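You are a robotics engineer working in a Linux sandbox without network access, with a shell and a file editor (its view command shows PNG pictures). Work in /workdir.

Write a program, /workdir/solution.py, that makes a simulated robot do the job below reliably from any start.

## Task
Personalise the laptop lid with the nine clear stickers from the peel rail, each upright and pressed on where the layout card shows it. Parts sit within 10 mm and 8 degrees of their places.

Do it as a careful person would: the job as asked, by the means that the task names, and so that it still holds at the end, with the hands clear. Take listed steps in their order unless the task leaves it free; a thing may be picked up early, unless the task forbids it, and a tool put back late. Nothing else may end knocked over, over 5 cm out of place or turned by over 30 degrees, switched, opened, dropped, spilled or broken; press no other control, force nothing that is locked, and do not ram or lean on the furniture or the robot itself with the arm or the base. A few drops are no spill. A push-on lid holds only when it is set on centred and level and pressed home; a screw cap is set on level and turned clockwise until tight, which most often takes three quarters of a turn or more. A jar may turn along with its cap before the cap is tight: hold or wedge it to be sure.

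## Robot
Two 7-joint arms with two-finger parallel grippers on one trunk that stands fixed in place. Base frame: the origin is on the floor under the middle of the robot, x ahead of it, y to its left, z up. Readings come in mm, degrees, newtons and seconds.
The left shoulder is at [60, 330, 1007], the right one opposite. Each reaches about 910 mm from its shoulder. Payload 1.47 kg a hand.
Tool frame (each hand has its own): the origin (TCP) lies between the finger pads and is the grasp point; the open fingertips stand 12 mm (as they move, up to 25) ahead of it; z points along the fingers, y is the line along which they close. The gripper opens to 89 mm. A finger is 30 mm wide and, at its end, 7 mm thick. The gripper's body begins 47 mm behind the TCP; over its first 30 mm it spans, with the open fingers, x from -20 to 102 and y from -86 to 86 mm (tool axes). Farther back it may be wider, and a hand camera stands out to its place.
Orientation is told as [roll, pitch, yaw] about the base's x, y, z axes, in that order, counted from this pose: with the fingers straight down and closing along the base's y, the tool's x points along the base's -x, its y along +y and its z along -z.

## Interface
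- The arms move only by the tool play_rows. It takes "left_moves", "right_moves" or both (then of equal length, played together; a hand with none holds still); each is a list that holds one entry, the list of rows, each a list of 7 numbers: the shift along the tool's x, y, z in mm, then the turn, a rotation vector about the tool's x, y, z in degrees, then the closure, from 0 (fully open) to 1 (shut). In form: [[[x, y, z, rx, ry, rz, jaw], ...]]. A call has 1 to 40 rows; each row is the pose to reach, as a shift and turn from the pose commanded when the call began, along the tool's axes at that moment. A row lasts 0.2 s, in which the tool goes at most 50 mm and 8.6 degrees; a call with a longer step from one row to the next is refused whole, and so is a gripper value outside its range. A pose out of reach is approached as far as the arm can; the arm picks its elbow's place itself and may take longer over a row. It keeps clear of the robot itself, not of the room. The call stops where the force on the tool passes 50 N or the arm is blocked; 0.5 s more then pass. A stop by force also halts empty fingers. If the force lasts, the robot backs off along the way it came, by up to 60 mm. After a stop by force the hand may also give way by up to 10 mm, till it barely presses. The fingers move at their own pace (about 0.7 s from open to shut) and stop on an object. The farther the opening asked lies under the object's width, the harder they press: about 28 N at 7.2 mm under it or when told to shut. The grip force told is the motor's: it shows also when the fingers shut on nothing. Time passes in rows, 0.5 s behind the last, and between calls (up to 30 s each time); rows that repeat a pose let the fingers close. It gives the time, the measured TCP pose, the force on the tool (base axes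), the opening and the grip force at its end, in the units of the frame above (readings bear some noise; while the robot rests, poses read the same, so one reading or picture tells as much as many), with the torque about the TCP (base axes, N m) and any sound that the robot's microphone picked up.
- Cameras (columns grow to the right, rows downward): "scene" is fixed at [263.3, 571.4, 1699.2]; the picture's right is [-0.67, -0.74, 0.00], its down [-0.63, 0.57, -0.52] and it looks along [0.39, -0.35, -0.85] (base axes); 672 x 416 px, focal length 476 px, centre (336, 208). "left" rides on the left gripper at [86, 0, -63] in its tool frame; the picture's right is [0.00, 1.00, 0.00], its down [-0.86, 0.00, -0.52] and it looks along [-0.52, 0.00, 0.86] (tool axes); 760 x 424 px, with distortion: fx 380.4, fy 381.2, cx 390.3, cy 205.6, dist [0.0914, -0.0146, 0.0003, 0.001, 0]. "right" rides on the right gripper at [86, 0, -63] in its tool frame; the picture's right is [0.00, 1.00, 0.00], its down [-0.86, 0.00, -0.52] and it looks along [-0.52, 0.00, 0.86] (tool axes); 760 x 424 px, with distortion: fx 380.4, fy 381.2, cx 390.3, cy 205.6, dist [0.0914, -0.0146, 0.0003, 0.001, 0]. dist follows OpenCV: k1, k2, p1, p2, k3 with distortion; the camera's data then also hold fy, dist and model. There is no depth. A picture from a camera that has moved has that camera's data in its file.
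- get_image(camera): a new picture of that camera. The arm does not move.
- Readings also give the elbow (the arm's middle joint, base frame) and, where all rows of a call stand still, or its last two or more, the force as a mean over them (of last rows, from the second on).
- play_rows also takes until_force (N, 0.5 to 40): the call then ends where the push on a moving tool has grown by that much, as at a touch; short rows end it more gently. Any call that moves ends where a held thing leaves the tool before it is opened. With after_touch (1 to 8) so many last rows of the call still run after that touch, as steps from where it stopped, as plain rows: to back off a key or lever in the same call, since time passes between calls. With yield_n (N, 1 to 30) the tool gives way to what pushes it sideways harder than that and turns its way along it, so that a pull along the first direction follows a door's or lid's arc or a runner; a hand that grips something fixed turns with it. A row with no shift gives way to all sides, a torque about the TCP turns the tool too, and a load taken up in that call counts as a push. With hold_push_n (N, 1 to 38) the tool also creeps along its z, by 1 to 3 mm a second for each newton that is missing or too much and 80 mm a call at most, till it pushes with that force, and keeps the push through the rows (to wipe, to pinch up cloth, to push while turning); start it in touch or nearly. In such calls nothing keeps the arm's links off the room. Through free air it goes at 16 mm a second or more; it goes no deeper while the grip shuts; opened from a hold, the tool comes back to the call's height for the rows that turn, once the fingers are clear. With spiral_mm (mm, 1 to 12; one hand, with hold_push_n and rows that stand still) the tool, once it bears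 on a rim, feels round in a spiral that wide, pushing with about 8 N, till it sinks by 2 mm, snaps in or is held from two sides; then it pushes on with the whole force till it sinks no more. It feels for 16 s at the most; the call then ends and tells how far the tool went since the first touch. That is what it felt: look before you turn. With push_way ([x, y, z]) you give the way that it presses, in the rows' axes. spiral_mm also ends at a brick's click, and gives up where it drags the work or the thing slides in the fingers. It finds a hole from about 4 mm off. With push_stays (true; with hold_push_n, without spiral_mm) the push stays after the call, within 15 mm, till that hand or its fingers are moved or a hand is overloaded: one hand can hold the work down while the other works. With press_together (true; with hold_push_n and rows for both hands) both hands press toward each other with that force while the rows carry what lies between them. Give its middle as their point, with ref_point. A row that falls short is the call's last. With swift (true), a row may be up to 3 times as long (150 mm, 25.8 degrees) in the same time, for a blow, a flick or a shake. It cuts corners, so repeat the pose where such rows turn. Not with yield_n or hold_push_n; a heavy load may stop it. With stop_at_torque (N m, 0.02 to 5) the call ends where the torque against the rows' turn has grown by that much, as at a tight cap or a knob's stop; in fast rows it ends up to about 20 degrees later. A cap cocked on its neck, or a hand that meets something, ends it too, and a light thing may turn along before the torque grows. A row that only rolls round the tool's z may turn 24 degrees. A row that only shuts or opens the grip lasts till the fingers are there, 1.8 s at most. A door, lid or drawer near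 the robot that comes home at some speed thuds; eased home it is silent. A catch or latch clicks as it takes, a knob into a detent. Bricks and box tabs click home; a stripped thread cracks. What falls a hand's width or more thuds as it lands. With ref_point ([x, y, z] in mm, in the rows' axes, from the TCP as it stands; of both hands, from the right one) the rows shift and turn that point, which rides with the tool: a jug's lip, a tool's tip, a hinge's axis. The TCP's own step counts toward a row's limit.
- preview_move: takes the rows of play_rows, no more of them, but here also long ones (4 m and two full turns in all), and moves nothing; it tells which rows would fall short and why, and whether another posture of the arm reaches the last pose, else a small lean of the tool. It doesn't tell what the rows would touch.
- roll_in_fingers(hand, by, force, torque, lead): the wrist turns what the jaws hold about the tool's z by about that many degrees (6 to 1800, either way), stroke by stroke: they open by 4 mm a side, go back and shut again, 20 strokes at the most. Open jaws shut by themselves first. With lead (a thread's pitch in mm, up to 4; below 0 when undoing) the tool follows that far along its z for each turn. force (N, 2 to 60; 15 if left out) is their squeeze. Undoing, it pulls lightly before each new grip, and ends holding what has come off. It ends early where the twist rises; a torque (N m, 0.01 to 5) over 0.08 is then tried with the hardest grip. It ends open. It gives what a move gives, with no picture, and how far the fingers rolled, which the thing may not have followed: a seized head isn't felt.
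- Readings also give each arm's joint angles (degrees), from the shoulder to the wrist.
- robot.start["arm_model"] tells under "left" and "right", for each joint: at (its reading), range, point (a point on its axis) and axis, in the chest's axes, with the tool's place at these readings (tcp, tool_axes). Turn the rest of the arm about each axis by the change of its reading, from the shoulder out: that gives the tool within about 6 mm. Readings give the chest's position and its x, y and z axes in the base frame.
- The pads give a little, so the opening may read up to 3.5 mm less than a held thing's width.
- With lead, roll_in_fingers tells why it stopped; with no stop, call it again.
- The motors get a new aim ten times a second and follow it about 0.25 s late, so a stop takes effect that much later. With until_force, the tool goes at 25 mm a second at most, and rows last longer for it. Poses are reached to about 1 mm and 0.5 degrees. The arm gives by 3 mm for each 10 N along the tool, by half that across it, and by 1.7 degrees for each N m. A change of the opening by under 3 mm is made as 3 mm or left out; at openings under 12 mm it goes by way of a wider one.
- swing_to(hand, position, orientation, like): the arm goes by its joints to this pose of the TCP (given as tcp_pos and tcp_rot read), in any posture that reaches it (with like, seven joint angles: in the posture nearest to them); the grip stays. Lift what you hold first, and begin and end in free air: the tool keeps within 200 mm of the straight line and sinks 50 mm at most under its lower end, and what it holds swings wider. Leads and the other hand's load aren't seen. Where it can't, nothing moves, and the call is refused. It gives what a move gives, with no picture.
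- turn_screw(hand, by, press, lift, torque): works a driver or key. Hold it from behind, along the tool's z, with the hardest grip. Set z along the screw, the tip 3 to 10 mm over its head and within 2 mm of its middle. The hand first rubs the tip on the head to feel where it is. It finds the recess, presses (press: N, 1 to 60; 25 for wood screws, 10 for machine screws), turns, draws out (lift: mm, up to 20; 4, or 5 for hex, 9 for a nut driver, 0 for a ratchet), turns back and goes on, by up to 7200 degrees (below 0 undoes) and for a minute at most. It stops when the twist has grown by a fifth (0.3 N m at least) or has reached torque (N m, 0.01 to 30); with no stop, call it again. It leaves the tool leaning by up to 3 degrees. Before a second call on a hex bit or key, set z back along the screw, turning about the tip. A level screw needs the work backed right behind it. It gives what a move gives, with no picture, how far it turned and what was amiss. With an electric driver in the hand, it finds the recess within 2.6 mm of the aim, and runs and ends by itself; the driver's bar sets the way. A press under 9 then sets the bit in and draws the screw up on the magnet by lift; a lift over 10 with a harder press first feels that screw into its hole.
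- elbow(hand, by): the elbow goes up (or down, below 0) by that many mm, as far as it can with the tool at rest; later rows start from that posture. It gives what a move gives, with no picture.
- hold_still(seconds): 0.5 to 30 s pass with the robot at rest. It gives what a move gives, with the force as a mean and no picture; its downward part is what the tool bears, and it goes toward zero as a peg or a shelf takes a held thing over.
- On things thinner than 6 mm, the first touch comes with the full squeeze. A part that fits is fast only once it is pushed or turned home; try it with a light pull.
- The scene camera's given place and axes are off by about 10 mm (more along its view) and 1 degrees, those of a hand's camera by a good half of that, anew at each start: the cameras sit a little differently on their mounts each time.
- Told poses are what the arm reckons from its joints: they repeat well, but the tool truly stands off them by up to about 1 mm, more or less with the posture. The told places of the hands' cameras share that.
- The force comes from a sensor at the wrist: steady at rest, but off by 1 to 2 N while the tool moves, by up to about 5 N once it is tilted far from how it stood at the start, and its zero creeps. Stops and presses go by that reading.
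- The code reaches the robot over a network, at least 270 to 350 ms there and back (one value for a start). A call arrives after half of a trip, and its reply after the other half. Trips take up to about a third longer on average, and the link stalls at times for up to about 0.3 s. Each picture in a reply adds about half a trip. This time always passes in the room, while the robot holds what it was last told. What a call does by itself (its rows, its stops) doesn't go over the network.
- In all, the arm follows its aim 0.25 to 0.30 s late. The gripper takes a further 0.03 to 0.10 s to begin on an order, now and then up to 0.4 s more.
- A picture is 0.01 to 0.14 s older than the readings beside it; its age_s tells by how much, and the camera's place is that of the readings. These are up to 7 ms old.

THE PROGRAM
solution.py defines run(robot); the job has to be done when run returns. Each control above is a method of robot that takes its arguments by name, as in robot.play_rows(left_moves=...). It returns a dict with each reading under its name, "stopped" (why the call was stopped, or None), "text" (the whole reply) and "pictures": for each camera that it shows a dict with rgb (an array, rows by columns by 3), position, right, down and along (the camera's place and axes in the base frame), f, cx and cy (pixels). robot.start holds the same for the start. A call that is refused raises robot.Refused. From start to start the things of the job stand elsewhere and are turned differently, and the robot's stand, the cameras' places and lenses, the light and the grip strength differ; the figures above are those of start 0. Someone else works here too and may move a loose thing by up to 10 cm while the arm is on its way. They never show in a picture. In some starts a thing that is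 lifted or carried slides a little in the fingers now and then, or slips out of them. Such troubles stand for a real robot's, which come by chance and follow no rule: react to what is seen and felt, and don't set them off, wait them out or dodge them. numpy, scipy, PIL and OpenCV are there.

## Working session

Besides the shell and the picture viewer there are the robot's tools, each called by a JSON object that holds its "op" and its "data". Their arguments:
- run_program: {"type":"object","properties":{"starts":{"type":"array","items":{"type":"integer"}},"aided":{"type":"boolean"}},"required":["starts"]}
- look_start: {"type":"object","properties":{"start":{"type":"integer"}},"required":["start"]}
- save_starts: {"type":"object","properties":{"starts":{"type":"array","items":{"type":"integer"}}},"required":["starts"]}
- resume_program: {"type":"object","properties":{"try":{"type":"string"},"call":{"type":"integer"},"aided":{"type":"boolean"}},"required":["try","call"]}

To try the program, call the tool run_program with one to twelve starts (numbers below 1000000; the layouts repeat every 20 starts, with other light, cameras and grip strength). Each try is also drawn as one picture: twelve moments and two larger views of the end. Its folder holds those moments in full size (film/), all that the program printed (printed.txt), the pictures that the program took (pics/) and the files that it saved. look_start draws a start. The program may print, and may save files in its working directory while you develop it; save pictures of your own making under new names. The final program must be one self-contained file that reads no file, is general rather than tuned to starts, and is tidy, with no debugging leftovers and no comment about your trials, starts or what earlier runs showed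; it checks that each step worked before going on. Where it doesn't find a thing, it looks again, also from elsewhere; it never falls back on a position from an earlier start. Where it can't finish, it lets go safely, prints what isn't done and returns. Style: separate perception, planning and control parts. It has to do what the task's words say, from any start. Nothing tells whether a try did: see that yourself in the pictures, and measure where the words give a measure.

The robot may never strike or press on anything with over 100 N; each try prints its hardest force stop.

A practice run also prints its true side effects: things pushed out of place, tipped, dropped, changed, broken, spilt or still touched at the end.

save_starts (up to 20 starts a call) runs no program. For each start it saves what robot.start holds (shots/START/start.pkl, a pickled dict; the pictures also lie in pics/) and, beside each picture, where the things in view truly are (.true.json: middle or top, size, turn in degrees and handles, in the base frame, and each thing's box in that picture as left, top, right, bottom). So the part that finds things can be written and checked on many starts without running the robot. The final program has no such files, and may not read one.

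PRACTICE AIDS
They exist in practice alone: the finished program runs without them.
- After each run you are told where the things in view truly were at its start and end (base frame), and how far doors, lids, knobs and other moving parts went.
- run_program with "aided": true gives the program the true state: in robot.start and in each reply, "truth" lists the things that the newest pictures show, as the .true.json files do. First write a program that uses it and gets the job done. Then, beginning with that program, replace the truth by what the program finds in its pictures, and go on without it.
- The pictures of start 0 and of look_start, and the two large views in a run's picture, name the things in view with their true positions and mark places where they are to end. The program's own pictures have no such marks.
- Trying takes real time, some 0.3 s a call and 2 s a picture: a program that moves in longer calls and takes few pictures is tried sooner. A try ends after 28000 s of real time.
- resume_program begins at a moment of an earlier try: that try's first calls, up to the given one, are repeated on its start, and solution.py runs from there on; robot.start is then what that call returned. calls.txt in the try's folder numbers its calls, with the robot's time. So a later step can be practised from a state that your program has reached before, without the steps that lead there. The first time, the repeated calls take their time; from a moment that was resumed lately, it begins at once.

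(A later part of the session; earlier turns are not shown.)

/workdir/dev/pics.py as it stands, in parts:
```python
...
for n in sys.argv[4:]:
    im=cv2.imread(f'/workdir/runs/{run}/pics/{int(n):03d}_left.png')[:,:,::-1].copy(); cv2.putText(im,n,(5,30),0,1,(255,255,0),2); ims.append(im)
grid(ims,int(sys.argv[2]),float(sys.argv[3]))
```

{"op": "run_program", "data": {"starts": [410,411,412,413,414,415,416,417,418,419]}}

```text
start 410: the program ran to its end; ended at 929 s after 425 calls; force stops 0; side effects: none; picture: runs/074_start410/film.png
truly, at the start (base frame, mm): laptop middle [695.0, 285.0, 753.0], turned 90.0 degrees; clear letter n sticker middle [634.0, 37.0, 810.0], turned -97.0 degrees; clear sun sticker middle [628.0, -13.0, 810.0], turned -97.0 degrees; clear letter d sticker middle [622.0, -62.0, 810.0], turned -97.0 degrees; clear letter r sticker middle [616.0, -112.0, 810.0], turned -97.0 degrees; clear fir sticker middle [610.0, -162.0, 810.0], turned -97.0 degrees; clear letter e sticker middle [604.0, -211.0, 810.0], turned -97.0 degrees; clear letter o sticker middle [598.0, -261.0, 810.0], turned -97.0 degrees; clear mountain sticker middle [593.0, -310.0, 810.0], turned -97.0 degrees; clear letter i sticker middle [587.0, -360.0, 810.0], turned -97.0 degrees; sticker peel rail middle [648.0, -166.0, 775.0], turned -97.0 degrees
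truly, at the end (base frame, mm): laptop middle [695.0, 285.0, 753.0], turned 90.0 degrees; clear letter n sticker middle [614.0, 157.0, 778.0], turned -90.0 degrees; clear sun sticker middle [766.0, 171.0, 778.0], turned -90.0 degrees; clear letter d sticker middle [613.0, 329.0, 778.0], turned -90.0 degrees; clear letter r sticker middle [614.0, 413.0, 778.0], turned -91.0 degrees; clear fir sticker middle [727.0, 422.0, 778.0], turned -90.0 degrees; clear letter e sticker middle [614.0, 286.0, 778.0], turned -90.0 degrees; clear letter o sticker middle [614.0, 202.0, 778.0], turned -90.0 degrees; clear mountain sticker middle [699.0, 170.0, 778.0], turned -90.0 degrees; clear letter i sticker middle [617.0, 372.0, 778.0], turned -90.0 degrees; motorbike sticker middle [716.0, 307.0, 778.0], turned -81.0 degrees; laptop lid middle [696.0, 285.0, 772.0], turned to -0.0 degrees (shut 0.0, open 100.0); layout card middle [925.0, 390.0, 829.0], turned -88.0 degrees
truly, parts that move: laptop lid turns from 0 (shut) to 100 (open) degrees: -0 at the start, -0 to -0 on the way, -0 at the end; printer tray extension slides from 0 (shut) to 82 (open) mm: 0 at the start, 0 to 0 on the way, 0 at the end; printer paper flap turns from 0 (shut) to 90 (open) degrees: 90 at the start, 90 to 90 on the way, 90 at the end; printer power button slides from 0 (shut) to 2 (open) mm: -0 at the start, -0 to -0 on the way, -0 at the end; printer copy button slides from 0 (shut) to 2 (open) mm: -0 at the start, -0 to -0 on the way, -0 at the end; printer scan button slides from 0 (shut) to 2 (open) mm: -0 at the start, -0 to -0 on the way, -0 at the end; printer test button slides from 0 (shut) to 2 (open) mm: -0 at the start, -0 to -0 on the way, -0 at the end
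Done: all 9 stickers are pressed on where the card shows them.

start 411: the program ran to its end; ended at 874 s after 407 calls; force stops 0; side effects: none; picture: runs/074_start411/film.png
truly, at the start (base frame, mm): laptop middle [645.0, 335.0, 753.0], turned 90.0 degrees; clear letter n sticker middle [519.0, 50.0, 810.0], turned -85.0 degrees; clear sun sticker middle [523.0, 1.0, 810.0], turned -85.0 degrees; clear letter d sticker middle [527.0, -49.0, 810.0], turned -85.0 degrees; clear letter r sticker middle [531.0, -99.0, 810.0], turned -85.0 degrees; clear fir sticker middle [535.0, -149.0, 810.0], turned -85.0 degrees; clear letter e sticker middle [539.0, -199.0, 810.0], turned -85.0 degrees; clear letter o sticker middle [543.0, -249.0, 810.0], turned -85.0 degrees; clear mountain sticker middle [548.0, -298.0, 810.0], turned -85.0 degrees; clear letter i sticker middle [552.0, -348.0, 810.0], turned -85.0 degrees; sticker peel rail middle [573.0, -146.0, 775.0], turned -85.0 degrees; laptop lid middle [646.0, 335.0, 772.0], turned to -0.0 degrees (shut 0.0, open 100.0); motorbike sticker middle [666.0, 357.0, 778.0], turned -81.0 degrees; backing of the hello sticker middle [772.0, -160.0, 740.0], turned -77.0 degrees; clear hello sticker middle [774.0, -169.0, 740.0], turned -77.0 degrees
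truly, at the end (base frame, mm): laptop middle [645.0, 335.0, 753.0], turned 90.0 degrees; clear letter n sticker middle [563.0, 209.0, 778.0], turned -90.0 degrees; clear sun sticker middle [717.0, 221.0, 778.0], turned -90.0 degrees; clear letter d sticker middle [564.0, 377.0, 778.0], turned -90.0 degrees; clear letter r sticker middle [564.0, 464.0, 778.0], turned -90.0 degrees; clear fir sticker middle [674.0, 471.0, 778.0], turned -90.0 degrees; clear letter e sticker middle [564.0, 334.0, 778.0], turned -90.0 degrees; clear letter o sticker middle [564.0, 251.0, 778.0], turned -90.0 degrees; clear mountain sticker middle [648.0, 221.0, 778.0], turned -90.0 degrees; clear letter i sticker middle [566.0, 418.0, 778.0], turned -90.0 degrees; printer power button middle [826.0, 36.0, 913.0], slid to -0.0 (shut 0.0, open 2.0); laptop lid middle [646.0, 335.0, 772.0], turned to -0.0 degrees (shut 0.0, open 100.0); motorbike sticker middle [665.0, 357.0, 778.0], turned -81.0 degrees; printer tray extension middle [894.0, 194.0, 766.0], slid to 0.0 (shut 0.0, open 82.0); printer paper flap middle [890.0, 176.0, 763.0], turned to 90.0 degrees (shut 0.0, open 90.0); backing paper scrap middle [861.0, 257.0, 740.0], its own corners [[813.0, 249.0, 740.0], [833.0, 227.0, 740.0], [866.0, 221.0, 740.0], [877.0, 299.0, 740.0]], 100% lying open
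truly, parts that move: laptop lid turns from 0 (shut) to 100 (open) degrees: -0 at the start, -0 to -0 on the way, -0 at the end; printer power button slides from 0 (shut) to 2 (open) mm: -0 at the start, -0 to -0 on the way, -0 at the end; printer tray extension slides from 0 (shut) to 82 (open) mm: 0 at the start, 0 to 0 on the way, 0 at the end; printer paper flap turns from 0 (shut) to 90 (open) degrees: 90 at the start, 90 to 90 on the way, 90 at the end; printer copy button slides from 0 (shut) to 2 (open) mm: -0 at the start, -0 to -0 on the way, -0 at the end; printer scan button slides from 0 (shut) to 2 (open) mm: -0 at the start, -0 to -0 on the way, -0 at the end
Done: all 9 stickers are pressed on where the card shows them.

start 412: the program ran to its end; ended at 830 s after 397 calls; force stops 0; side effects: none; picture: runs/074_start412/film.png
truly, at the start (base frame, mm): laptop middle [645.0, 285.0, 753.0], turned 90.0 degrees; clear letter n sticker middle [620.0, 54.0, 810.0], turned -102.0 degrees; clear sun sticker middle [610.0, 5.0, 810.0], turned -102.0 degrees; clear letter d sticker middle [600.0, -44.0, 810.0], turned -102.0 degrees; clear letter r sticker middle [590.0, -93.0, 810.0], turned -102.0 degrees; clear fir sticker middle [580.0, -142.0, 810.0], turned -102.0 degrees; clear letter e sticker middle [570.0, -191.0, 810.0], turned -102.0 degrees; clear letter o sticker middle [560.0, -240.0, 810.0], turned -102.0 degrees; clear mountain sticker middle [550.0, -289.0, 810.0], turned -102.0 degrees; clear letter i sticker middle [540.0, -338.0, 810.0], turned -102.0 degrees; sticker peel rail middle [616.0, -150.0, 775.0], turned -102.0 degrees; laptop lid middle [646.0, 285.0, 772.0], turned to -0.0 degrees (shut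 0.0, open 100.0); motorbike sticker middle [666.0, 307.0, 778.0], turned -81.0 degrees
truly, at the end (base frame, mm): laptop middle [645.0, 285.0, 753.0], turned 90.0 degrees; clear letter n sticker middle [564.0, 159.0, 778.0], turned -90.0 degrees; clear sun sticker middle [716.0, 171.0, 778.0], turned -90.0 degrees; clear letter d sticker middle [564.0, 329.0, 778.0], turned -90.0 degrees; clear letter r sticker middle [564.0, 413.0, 778.0], turned -90.0 degrees; clear fir sticker middle [674.0, 422.0, 778.0], turned -90.0 degrees; clear letter e sticker middle [564.0, 286.0, 778.0], turned -90.0 degrees; clear letter o sticker middle [564.0, 202.0, 778.0], turned -90.0 degrees; clear mountain sticker middle [648.0, 171.0, 778.0], turned -90.0 degrees; clear letter i sticker middle [563.0, 371.0, 778.0], turned -90.0 degrees; motorbike sticker middle [665.0, 307.0, 778.0], turned -81.0 degrees; laptop lid middle [646.0, 285.0, 772.0], turned to -0.0 degrees (shut 0.0, open 100.0)
truly, parts that move: laptop lid turns from 0 (shut) to 100 (open) degrees: -0 at the start, -0 to -0 on the way, -0 at the end; printer tray extension slides from 0 (shut) to 82 (open) mm: 0 at the start, 0 to 0 on the way, 0 at the end; printer paper flap turns from 0 (shut) to 90 (open) degrees: 90 at the start, 90 to 90 on the way, 90 at the end; printer power button slides from 0 (shut) to 2 (open) mm: -0 at the start, -0 to -0 on the way, -0 at the end; printer copy button slides from 0 (shut) to 2 (open) mm: -0 at the start, -0 to -0 on the way, -0 at the end; printer scan button slides from 0 (shut) to 2 (open) mm: -0 at the start, -0 to -0 on the way, -0 at the end; printer test button slides from 0 (shut) to 2 (open) mm: -0 at the start, -0 to -0 on the way, -0 at the end; printer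 stop button slides from 0 (shut) to 2 (open) mm: -0 at the start, -0 to -0 on the way, -0 at the end
Done: all 9 stickers are pressed on where the card shows them.

start 413: the program ran to its end; ended at 897 s after 418 calls; force stops 0; side effects: none; picture: runs/074_start413/film.png
truly, at the start (base frame, mm): laptop middle [695.0, 335.0, 753.0], turned 90.0 degrees; clear letter n sticker middle [585.0, 35.0, 810.0], turned -89.0 degrees; clear sun sticker middle [586.0, -15.0, 810.0], turned -89.0 degrees; clear letter d sticker middle [586.0, -65.0, 810.0], turned -89.0 degrees; clear letter r sticker middle [587.0, -114.0, 810.0], turned -89.0 degrees; clear fir sticker middle [587.0, -164.0, 810.0], turned -89.0 degrees; clear letter e sticker middle [588.0, -214.0, 810.0], turned -89.0 degrees; clear letter o sticker middle [588.0, -264.0, 810.0], turned -89.0 degrees; clear mountain sticker middle [589.0, -314.0, 810.0], turned -89.0 degrees; clear letter i sticker middle [589.0, -364.0, 810.0], turned -89.0 degrees; sticker peel rail middle [625.0, -164.0, 775.0], turned -89.0 degrees; laptop lid middle [696.0, 335.0, 772.0], turned to -0.0 degrees (shut 0.0, open 100.0); motorbike sticker middle [716.0, 357.0, 778.0], turned -81.0 degrees
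truly, at the end (base frame, mm): laptop middle [695.0, 335.0, 753.0], turned 90.0 degrees; clear letter n sticker middle [614.0, 208.0, 778.0], turned -90.0 degrees; clear sun sticker middle [766.0, 223.0, 778.0], turned -90.0 degrees; clear letter d sticker middle [613.0, 379.0, 778.0], turned -90.0 degrees; clear letter r sticker middle [614.0, 463.0, 778.0], turned -91.0 degrees; clear fir sticker middle [727.0, 475.0, 778.0], turned -90.0 degrees; clear letter e sticker middle [613.0, 337.0, 778.0], turned -90.0 degrees; clear letter o sticker middle [613.0, 252.0, 778.0], turned -90.0 degrees; clear mountain sticker middle [698.0, 220.0, 778.0], turned -90.0 degrees; clear letter i sticker middle [618.0, 421.0, 778.0], turned -90.0 degrees; motorbike sticker middle [716.0, 357.0, 778.0], turned -81.0 degrees; laptop lid middle [696.0, 335.0, 772.0], turned to -0.0 degrees (shut 0.0, open 100.0)
truly, parts that move: laptop lid turns from 0 (shut) to 100 (open) degrees: -0 at the start, -0 to -0 on the way, -0 at the end; printer tray extension slides from 0 (shut) to 82 (open) mm: 0 at the start, 0 to 0 on the way, 0 at the end; printer paper flap turns from 0 (shut) to 90 (open) degrees: 90 at the start, 90 to 90 on the way, 90 at the end; printer power button slides from 0 (shut) to 2 (open) mm: -0 at the start, -0 to -0 on the way, -0 at the end; printer copy button slides from 0 (shut) to 2 (open) mm: -0 at the start, -0 to -0 on the way, -0 at the end; printer scan button slides from 0 (shut) to 2 (open) mm: -0 at the start, -0 to -0 on the way, -0 at the end; printer test button slides from 0 (shut) to 2 (open) mm: -0 at the start, -0 to -0 on the way, -0 at the end
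Done: all 9 stickers are pressed on where the card shows them.

start 414: the program ran to its end; ended at 1000 s after 445 calls; force stops 0; side effects: none; picture: runs/074_start414/film.png
truly, at the start (base frame, mm): laptop middle [695.0, 285.0, 753.0], turned 90.0 degrees; clear letter n sticker middle [576.0, 11.0, 810.0], turned -78.0 degrees; clear sun sticker middle [586.0, -38.0, 810.0], turned -78.0 degrees; clear letter d sticker middle [596.0, -87.0, 810.0], turned -78.0 degrees; clear letter r sticker middle [606.0, -136.0, 810.0], turned -78.0 degrees; clear fir sticker middle [616.0, -185.0, 810.0], turned -78.0 degrees; clear letter e sticker middle [626.0, -234.0, 810.0], turned -78.0 degrees; clear letter o sticker middle [636.0, -283.0, 810.0], turned -78.0 degrees; clear mountain sticker middle [646.0, -332.0, 810.0], turned -78.0 degrees; clear letter i sticker middle [656.0, -381.0, 810.0], turned -78.0 degrees; laptop lid middle [696.0, 285.0, 772.0], turned to -0.0 degrees (shut 0.0, open 100.0); motorbike sticker middle [716.0, 307.0, 778.0], turned -81.0 degrees; sticker peel rail middle [653.0, -177.0, 775.0], turned -78.0 degrees
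truly, at the end (base frame, mm): laptop middle [695.0, 285.0, 753.0], turned 90.0 degrees; clear letter n sticker middle [614.0, 158.0, 778.0], turned -90.0 degrees; clear sun sticker middle [765.0, 173.0, 778.0], turned -90.0 degrees; clear letter d sticker middle [618.0, 329.0, 778.0], turned -90.0 degrees; clear letter r sticker middle [614.0, 413.0, 778.0], turned -90.0 degrees; clear fir sticker middle [727.0, 421.0, 778.0], turned -90.0 degrees; clear letter e sticker middle [614.0, 285.0, 778.0], turned -90.0 degrees; clear letter o sticker middle [617.0, 202.0, 778.0], turned -90.0 degrees; clear mountain sticker middle [702.0, 169.0, 778.0], turned -90.0 degrees; clear letter i sticker middle [617.0, 373.0, 778.0], turned -90.0 degrees; laptop lid middle [696.0, 285.0, 772.0], turned to -0.0 degrees (shut 0.0, open 100.0); motorbike sticker middle [716.0, 307.0, 778.0], turned -81.0 degrees
truly, parts that move: laptop lid turns from 0 (shut) to 100 (open) degrees: -0 at the start, -0 to -0 on the way, -0 at the end; printer tray extension slides from 0 (shut) to 82 (open) mm: 0 at the start, 0 to 0 on the way, 0 at the end; printer paper flap turns from 0 (shut) to 90 (open) degrees: 90 at the start, 90 to 90 on the way, 90 at the end; printer power button slides from 0 (shut) to 2 (open) mm: -0 at the start, -0 to -0 on the way, -0 at the end; printer copy button slides from 0 (shut) to 2 (open) mm: -0 at the start, -0 to -0 on the way, -0 at the end; printer scan button slides from 0 (shut) to 2 (open) mm: -0 at the start, -0 to -0 on the way, -0 at the end; printer test button slides from 0 (shut) to 2 (open) mm: -0 at the start, -0 to -0 on the way, -0 at the end
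Done: all 9 stickers are pressed on where the card shows them.

start 415: the program ran to its end; ended at 923 s after 420 calls; force stops 0; side effects: none; picture: runs/074_start415/film.png
truly, at the start (base frame, mm): laptop middle [695.0, 335.0, 753.0], turned 90.0 degrees; clear letter n sticker middle [612.0, 49.0, 810.0], turned -97.0 degrees; clear sun sticker middle [606.0, -1.0, 810.0], turned -97.0 degrees; clear letter d sticker middle [600.0, -51.0, 810.0], turned -97.0 degrees; clear letter r sticker middle [594.0, -100.0, 810.0], turned -97.0 degrees; clear fir sticker middle [587.0, -150.0, 810.0], turned -97.0 degrees; clear letter e sticker middle [581.0, -199.0, 810.0], turned -97.0 degrees; clear letter o sticker middle [575.0, -249.0, 810.0], turned -97.0 degrees; clear mountain sticker middle [569.0, -299.0, 810.0], turned -97.0 degrees; clear letter i sticker middle [563.0, -348.0, 810.0], turned -97.0 degrees; sticker peel rail middle [625.0, -155.0, 775.0], turned -97.0 degrees; laptop lid middle [696.0, 335.0, 772.0], turned to -0.0 degrees (shut 0.0, open 100.0)
truly, at the end (base frame, mm): laptop middle [695.0, 335.0, 753.0], turned 90.0 degrees; clear letter n sticker middle [616.0, 207.0, 778.0], turned -90.0 degrees; clear sun sticker middle [768.0, 224.0, 778.0], turned -89.0 degrees; clear letter d sticker middle [615.0, 377.0, 778.0], turned -90.0 degrees; clear letter r sticker middle [614.0, 461.0, 778.0], turned -90.0 degrees; clear fir sticker middle [727.0, 473.0, 778.0], turned -90.0 degrees; clear letter e sticker middle [615.0, 334.0, 778.0], turned -89.0 degrees; clear letter o sticker middle [621.0, 252.0, 778.0], turned -90.0 degrees; clear mountain sticker middle [700.0, 220.0, 778.0], turned -90.0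 degrees; clear letter i sticker middle [618.0, 421.0, 778.0], turned -90.0 degrees; laptop lid middle [696.0, 335.0, 772.0], turned to -0.0 degrees (shut 0.0, open 100.0); motorbike sticker middle [716.0, 357.0, 778.0], turned -81.0 degrees; printer tray extension middle [944.0, 194.0, 766.0], slid to 0.0 (shut 0.0, open 82.0); printer paper flap middle [940.0, 176.0, 763.0], turned to 90.0 degrees (shut 0.0, open 90.0); backing paper scrap middle [911.0, 257.0, 740.0], its own corners [[863.0, 249.0, 740.0], [883.0, 227.0, 740.0], [916.0, 221.0, 740.0], [927.0, 299.0, 740.0]], 100% lying open; layout card middle [917.0, 446.0, 829.0], turned -91.0 degrees
truly, parts that move: laptop lid turns from 0 (shut) to 100 (open) degrees: -0 at the start, -0 to -0 on the way, -0 at the end; printer tray extension slides from 0 (shut) to 82 (open) mm: 0 at the start, 0 to 0 on the way, 0 at the end; printer paper flap turns from 0 (shut) to 90 (open) degrees: 90 at the start, 90 to 90 on the way, 90 at the end; printer power button slides from 0 (shut) to 2 (open) mm: -0 at the start, -0 to -0 on the way, -0 at the end; printer copy button slides from 0 (shut) to 2 (open) mm: -0 at the start, -0 to -0 on the way, -0 at the end; printer scan button slides from 0 (shut) to 2 (open) mm: -0 at the start, -0 to -0 on the way, -0 at the end; printer test button slides from 0 (shut) to 2 (open) mm: -0 at the start, -0 to -0 on the way, -0 at the end
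Done: all 9 stickers are pressed on where the card shows them.

start 416: the program ran to its end; ended at 981 s after 438 calls; force stops 0; side effects: none; picture: runs/074_start416/film.png
truly, at the start (base frame, mm): laptop middle [695.0, 235.0, 753.0], turned 90.0 degrees; clear letter n sticker middle [650.0, -26.0, 810.0], turned -96.0 degrees; clear sun sticker middle [644.0, -76.0, 810.0], turned -96.0 degrees; clear letter d sticker middle [638.0, -126.0, 810.0], turned -96.0 degrees; clear letter r sticker middle [633.0, -175.0, 810.0], turned -96.0 degrees; clear fir sticker middle [627.0, -225.0, 810.0], turned -96.0 degrees; clear letter e sticker middle [621.0, -275.0, 810.0], turned -96.0 degrees; clear letter o sticker middle [616.0, -324.0, 810.0], turned -96.0 degrees; clear mountain sticker middle [610.0, -374.0, 810.0], turned -96.0 degrees; clear letter i sticker middle [604.0, -424.0, 810.0], turned -96.0 degrees; sticker peel rail middle [664.0, -229.0, 775.0], turned -96.0 degrees; backing of the hello sticker middle [822.0, -260.0, 740.0], turned -77.0 degrees; clear hello sticker middle [824.0, -269.0, 740.0], turned -77.0 degrees; backing of the explore sticker middle [812.0, -422.0, 740.0], turned -97.0 degrees
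truly, at the end (base frame, mm): laptop middle [695.0, 235.0, 753.0], turned 90.0 degrees; clear letter n sticker middle [616.0, 108.0, 778.0], turned -90.0 degrees; clear sun sticker middle [768.0, 123.0, 778.0], turned -90.0 degrees; clear letter d sticker middle [616.0, 278.0, 778.0], turned -90.0 degrees; clear letter r sticker middle [615.0, 363.0, 778.0], turned -90.0 degrees; clear fir sticker middle [727.0, 373.0, 778.0], turned -90.0 degrees; clear letter e sticker middle [615.0, 235.0, 778.0], turned -90.0 degrees; clear letter o sticker middle [616.0, 151.0, 778.0], turned -90.0 degrees; clear mountain sticker middle [703.0, 122.0, 778.0], turned -90.0 degrees; clear letter i sticker middle [618.0, 319.0, 778.0], turned -90.0 degrees; laptop lid middle [696.0, 235.0, 772.0], turned to -0.0 degrees (shut 0.0, open 100.0); motorbike sticker middle [716.0, 257.0, 778.0], turned -81.0 degrees; printer tray extension middle [944.0, 94.0, 766.0], slid to 0.0 (shut 0.0, open 82.0); backing paper scrap middle [911.0, 157.0, 740.0], its own corners [[863.0, 149.0, 740.0], [883.0, 127.0, 740.0], [916.0, 121.0, 740.0], [927.0, 199.0, 740.0]], 100% lying open; printer paper flap middle [940.0, 76.0, 763.0], turned to 90.0 degrees (shut 0.0, open 90.0)
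truly, parts that move: laptop lid turns from 0 (shut) to 100 (open) degrees: -0 at the start, -0 to -0 on the way, -0 at the end; printer tray extension slides from 0 (shut) to 82 (open) mm: 0 at the start, 0 to 0 on the way, 0 at the end; printer paper flap turns from 0 (shut) to 90 (open) degrees: 90 at the start, 90 to 90 on the way, 90 at the end; printer power button slides from 0 (shut) to 2 (open) mm: -0 at the start, -0 to -0 on the way, -0 at the end; printer copy button slides from 0 (shut) to 2 (open) mm: -0 at the start, -0 to -0 on the way, -0 at the end; printer scan button slides from 0 (shut) to 2 (open) mm: -0 at the start, -0 to -0 on the way, -0 at the end; printer test button slides from 0 (shut) to 2 (open) mm: -0 at the start, -0 to -0 on the way, -0 at the end
Done: all 9 stickers are pressed on where the card shows them.

start 417: the program ran to its end; ended at 881 s after 410 calls; force stops 0; side effects: none; picture: runs/074_start417/film.png
truly, at the start (base frame, mm): laptop middle [645.0, 335.0, 753.0], turned 90.0 degrees; clear letter n sticker middle [559.0, 60.0, 810.0], turned -99.0 degrees; clear sun sticker middle [551.0, 10.0, 810.0], turned -99.0 degrees; clear letter d sticker middle [543.0, -39.0, 810.0], turned -99.0 degrees; clear letter r sticker middle [536.0, -89.0, 810.0], turned -99.0 degrees; clear fir sticker middle [528.0, -138.0, 810.0], turned -99.0 degrees; clear letter e sticker middle [520.0, -187.0, 810.0], turned -99.0 degrees; clear letter o sticker middle [512.0, -237.0, 810.0], turned -99.0 degrees; clear mountain sticker middle [504.0, -286.0, 810.0], turned -99.0 degrees; clear letter i sticker middle [497.0, -336.0, 810.0], turned -99.0 degrees; sticker peel rail middle [565.0, -144.0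, 775.0], turned -99.0 degrees; backing of the hello sticker middle [772.0, -160.0, 740.0], turned -77.0 degrees; clear hello sticker middle [774.0, -169.0, 740.0], turned -77.0 degrees
truly, at the end (base frame, mm): laptop middle [645.0, 335.0, 753.0], turned 90.0 degrees; clear letter n sticker middle [563.0, 207.0, 778.0], turned -90.0 degrees; clear sun sticker middle [714.0, 222.0, 778.0], turned -90.0 degrees; clear letter d sticker middle [563.0, 378.0, 778.0], turned -90.0 degrees; clear letter r sticker middle [563.0, 462.0, 778.0], turned -90.0 degrees; clear fir sticker middle [673.0, 470.0, 778.0], turned -90.0 degrees; clear letter e sticker middle [564.0, 335.0, 778.0], turned -90.0 degrees; clear letter o sticker middle [563.0, 252.0, 778.0], turned -90.0 degrees; clear mountain sticker middle [648.0, 220.0, 778.0], turned -90.0 degrees; clear letter i sticker middle [558.0, 419.0, 778.0], turned -90.0 degrees; laptop lid middle [646.0, 335.0, 772.0], turned to -0.0 degrees (shut 0.0, open 100.0); motorbike sticker middle [665.0, 357.0, 778.0], turned -81.0 degrees; printer tray extension middle [894.0, 194.0, 766.0], slid to 0.0 (shut 0.0, open 82.0); printer paper flap middle [890.0, 176.0, 763.0], turned to 90.0 degrees (shut 0.0, open 90.0); backing paper scrap middle [861.0, 257.0, 740.0], its own corners [[813.0, 249.0, 740.0], [833.0, 227.0, 740.0], [866.0, 221.0, 740.0], [877.0, 299.0, 740.0]], 100% lying open
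truly, parts that move: laptop lid turns from 0 (shut) to 100 (open) degrees: -0 at the start, -0 to -0 on the way, -0 at the end; printer power button slides from 0 (shut) to 2 (open) mm: -0 at the start, -0 to -0 on the way, -0 at the end; printer tray extension slides from 0 (shut) to 82 (open) mm: 0 at the start, 0 to 0 on the way, 0 at the end; printer paper flap turns from 0 (shut) to 90 (open) degrees: 90 at the start, 90 to 90 on the way, 90 at the end; printer copy button slides from 0 (shut) to 2 (open) mm: -0 at the start, -0 to -0 on the way, -0 at the end; printer scan button slides from 0 (shut) to 2 (open) mm: -0 at the start, -0 to -0 on the way, -0 at the end; printer test button slides from 0 (shut) to 2 (open) mm: -0 at the start, -0 to -0 on the way, -0 at the end; printer pickup roller turns from 0 (shut) to 360 (open) degrees: 0 at the start, 0 to 0 on the way, 0 at the end
Done: all 9 stickers are pressed on where the card shows them.

start 418: the program ran to its end; ended at 933 s after 427 calls; force stops 0; side effects: none; picture: runs/074_start418/film.png
truly, at the start (base frame, mm): laptop middle [695.0, 285.0, 753.0], turned 90.0 degrees; clear letter n sticker middle [611.0, -10.0, 810.0], turned -99.0 degrees; clear sun sticker middle [604.0, -59.0, 810.0], turned -99.0 degrees; clear letter d sticker middle [596.0, -109.0, 810.0], turned -99.0 degrees; clear letter r sticker middle [588.0, -158.0, 810.0], turned -99.0 degrees; clear fir sticker middle [581.0, -208.0, 810.0], turned -99.0 degrees; clear letter e sticker middle [573.0, -257.0, 810.0], turned -99.0 degrees; clear letter o sticker middle [565.0, -307.0, 810.0], turned -99.0 degrees; clear mountain sticker middle [558.0, -356.0, 810.0], turned -99.0 degrees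; clear letter i sticker middle [550.0, -405.0, 810.0], turned -99.0 degrees; sticker peel rail middle [618.0, -213.0, 775.0], turned -99.0 degrees; laptop lid middle [696.0, 285.0, 772.0], turned to -0.0 degrees (shut 0.0, open 100.0); motorbike sticker middle [716.0, 307.0, 778.0], turned -81.0 degrees
truly, at the end (base frame, mm): laptop middle [695.0, 285.0, 753.0], turned 90.0 degrees; clear letter n sticker middle [614.0, 158.0, 778.0], turned -90.0 degrees; clear sun sticker middle [767.0, 170.0, 778.0], turned -90.0 degrees; clear letter d sticker middle [613.0, 328.0, 778.0], turned -90.0 degrees; clear letter r sticker middle [614.0, 411.0, 778.0], turned -90.0 degrees; clear fir sticker middle [727.0, 423.0, 778.0], turned -90.0 degrees; clear letter e sticker middle [614.0, 285.0, 778.0], turned -89.0 degrees; clear letter o sticker middle [614.0, 203.0, 778.0], turned -90.0 degrees; clear mountain sticker middle [703.0, 172.0, 778.0], turned -90.0 degrees; clear letter i sticker middle [618.0, 370.0, 778.0], turned -90.0 degrees; printer power button middle [876.0, -14.0, 913.0], slid to -0.0 (shut 0.0, open 2.0); laptop lid middle [696.0, 285.0, 772.0], turned to -0.0 degrees (shut 0.0, open 100.0); motorbike sticker middle [716.0, 307.0, 778.0], turned -81.0 degrees; printer copy button middle [894.0, -36.0, 913.0], slid to -0.0 (shut 0.0, open 2.0); printer scan button middle [911.0, -58.0, 913.0], slid to -0.0 (shut 0.0, open 2.0); printer test button middle [928.0, -80.0, 913.0], slid to -0.0 (shut 0.0, open 2.0)
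truly, parts that move: laptop lid turns from 0 (shut) to 100 (open) degrees: -0 at the start, -0 to -0 on the way, -0 at the end; printer tray extension slides from 0 (shut) to 82 (open) mm: 0 at the start, 0 to 0 on the way, 0 at the end; printer paper flap turns from 0 (shut) to 90 (open) degrees: 90 at the start, 90 to 90 on the way, 90 at the end; printer power button slides from 0 (shut) to 2 (open) mm: -0 at the start, -0 to -0 on the way, -0 at the end; printer copy button slides from 0 (shut) to 2 (open) mm: -0 at the start, -0 to -0 on the way, -0 at the end; printer scan button slides from 0 (shut) to 2 (open) mm: -0 at the start, -0 to -0 on the way, -0 at the end; printer test button slides from 0 (shut) to 2 (open) mm: -0 at the start, -0 to -0 on the way, -0 at the end; printer stop button slides from 0 (shut) to 2 (open) mm: -0 at the start, -0 to -0 on the way, -0 at the end
Done: all 9 stickers are pressed on where the card shows them.

start 419: the program ran to its end; ended at 867 s after 416 calls; force stops 0; side effects: none; picture: runs/074_start419/film.png
truly, at the start (base frame, mm): laptop middle [695.0, 335.0, 753.0], turned 90.0 degrees; clear letter n sticker middle [607.0, 87.0, 810.0], turned -99.0 degrees; clear sun sticker middle [599.0, 37.0, 810.0], turned -99.0 degrees; clear letter d sticker middle [592.0, -12.0, 810.0], turned -99.0 degrees; clear letter r sticker middle [584.0, -61.0, 810.0], turned -99.0 degrees; clear fir sticker middle [576.0, -111.0, 810.0], turned -99.0 degrees; clear letter e sticker middle [569.0, -160.0, 810.0], turned -99.0 degrees; clear letter o sticker middle [561.0, -210.0, 810.0], turned -99.0 degrees; clear mountain sticker middle [553.0, -259.0, 810.0], turned -99.0 degrees; clear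 letter i sticker middle [545.0, -308.0, 810.0], turned -99.0 degrees; sticker peel rail middle [613.0, -117.0, 775.0], turned -99.0 degrees
truly, at the end (base frame, mm): laptop middle [695.0, 335.0, 753.0], turned 90.0 degrees; clear letter n sticker middle [614.0, 206.0, 778.0], turned -91.0 degrees; clear sun sticker middle [767.0, 219.0, 778.0], turned -90.0 degrees; clear letter d sticker middle [614.0, 378.0, 778.0], turned -90.0 degrees; clear letter r sticker middle [616.0, 461.0, 778.0], turned -90.0 degrees; clear fir sticker middle [729.0, 473.0, 778.0], turned -91.0 degrees; clear letter e sticker middle [614.0, 336.0, 778.0], turned -90.0 degrees; clear letter o sticker middle [613.0, 251.0, 778.0], turned -90.0 degrees; clear mountain sticker middle [699.0, 221.0, 778.0], turned -90.0 degrees; clear letter i sticker middle [614.0, 420.0, 778.0], turned -90.0 degrees; laptop lid middle [696.0, 335.0, 772.0], turned to -0.0 degrees (shut 0.0, open 100.0); motorbike sticker middle [715.0, 357.0, 778.0], turned -81.0 degrees; printer tray extension middle [944.0, 194.0, 766.0], slid to 0.0 (shut 0.0, open 82.0); printer paper flap middle [940.0, 176.0, 763.0], turned to 90.0 degrees (shut 0.0, open 90.0); backing paper scrap middle [911.0, 257.0, 740.0], its own corners [[863.0, 249.0, 740.0], [883.0, 227.0, 740.0], [916.0, 221.0, 740.0], [927.0, 299.0, 740.0]], 100% lying open
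truly, parts that move: laptop lid turns from 0 (shut) to 100 (open) degrees: -0 at the start, -0 to -0 on the way, -0 at the end; printer tray extension slides from 0 (shut) to 82 (open) mm: 0 at the start, 0 to 0 on the way, 0 at the end; printer paper flap turns from 0 (shut) to 90 (open) degrees: 90 at the start, 90 to 90 on the way, 90 at the end; printer power button slides from 0 (shut) to 2 (open) mm: -0 at the start, -0 to -0 on the way, -0 at the end; printer copy button slides from 0 (shut) to 2 (open) mm: -0 at the start, -0 to -0 on the way, -0 at the end; printer scan button slides from 0 (shut) to 2 (open) mm: -0 at the start, -0 to -0 on the way, -0 at the end; printer test button slides from 0 (shut) to 2 (open) mm: -0 at the start, -0 to -0 on the way, -0 at the end
Done: all 9 stickers are pressed on where the card shows them.
```

```bash
cd /workdir/runs/074_start417; ls pics | grep png | tr '\n' ' ' | sed 's/_left.png//g'; echo; awk '{printf "%s:%s ", $1,substr($4,1,2)}' calls.txt | cut -c1200-2600
```

```text
000 000_right.png 000_scene.png 004 007 010 013 016 018 021 023 026 028 040 043 045 048 055 073 075 080 108 114 119 122 126 150 156 162 165 169 194 199 205 207 211 234 240 245 248 253 276 283 300 302 306 331 336 343 345 349 373 378 384 387 391 415 420 426 428 433 455 458 459 461 
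l 188:pl 189:pl 190:pl 191:pl 192:pl 193:pl 194:pl 195:pl 196:ge 197:pl 198:pl 199:sw 200:pl 201:ge 202:pl 203:pl 204:pl 205:sw 206:ge 207:pl 208:pl 209:ge 210:pl 211:pl 212:pl 213:ge 214:pl 215:pl 216:pl 217:pl 218:pl 219:pl 220:pl 221:pl 222:pl 223:pl 224:pl 225:pl 226:pl 227:pl 228:pl 229:pl 230:pl 231:pl 232:pl 233:pl 234:pl 235:ge 236:pl 237:pl 238:sw 239:sw 240:pl 241:ge 242:pl 243:pl 244:pl 245:sw 246:sw 247:sw 248:pl 249:pl 250:pl 251:pl 252:pl 253:pl 254:sw 255:sw 256:ge 257:pl 258:ge 259:pl 260:pl 261:pl 262:ge 263:pl 264:pl 265:pl 266:pl 267:pl 268:pl 269:pl 270:pl 271:pl 272:pl 273:pl 274:pl 275:pl 276:pl 277:pl 278:pl 279:pl 280:pl 281:pl 282:pl 283:pl 284:pl 285:ge 286:pl 287:pl 288:sw 289:pl 290:ge 291:pl 292:pl 293:pl 294:pl 295:sw 296:ge 297:pl 298:ge 299:pl 300:pl 301:pl 302:ge 303:pl 304:pl 305:pl 306:pl 307:pl 308:pl 309:pl 310:pl 311:pl 312:pl 313:pl 314:pl 315:pl 316:pl 317:pl 318:pl 319:pl 320:pl 321:pl 322:pl 323:pl 324:pl 325:ge 326:pl 327:pl 328:sw 329:pl 330:ge 331:pl 332:pl 333:pl 334:sw 335:ge 336:pl 337:pl 338:ge 339:pl 340:pl 341:pl 342:ge 343:pl 344:pl 345:pl 346:pl 347:pl 348:pl 349:pl 350:pl 351:pl 352:pl 353:pl 354:pl 355:pl 356:pl 357:pl 358:pl 359:pl 360:pl 361:pl 362:pl 363:pl 364:pl 365:ge 366:pl 367:pl 368:sw 369:pl 370:ge 371:pl 372:pl 373:pl 374:sw 375:ge 376:pl 377:ge 378:pl 379:pl 380:pl 381:pl 382:ge 383:pl 384:pl 385:pl 386:pl 387:pl
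```

```bash
cd /workdir && cmp solution.py dev/final_v3.py && echo same && python3 -m py_compile solution.py && echo compiles && wc -l solution.py && grep -nE "open\(|pickle|truth|imread|imwrite|np\.load|np\.save|json" solution.py; grep -niE "trial|start [0-9]|debug|TODO" solution.py; ls
```

```text
same
compiles
1308 solution.py
__pycache__
dev
pics
runs
shots
solution.py
start0
viz
```

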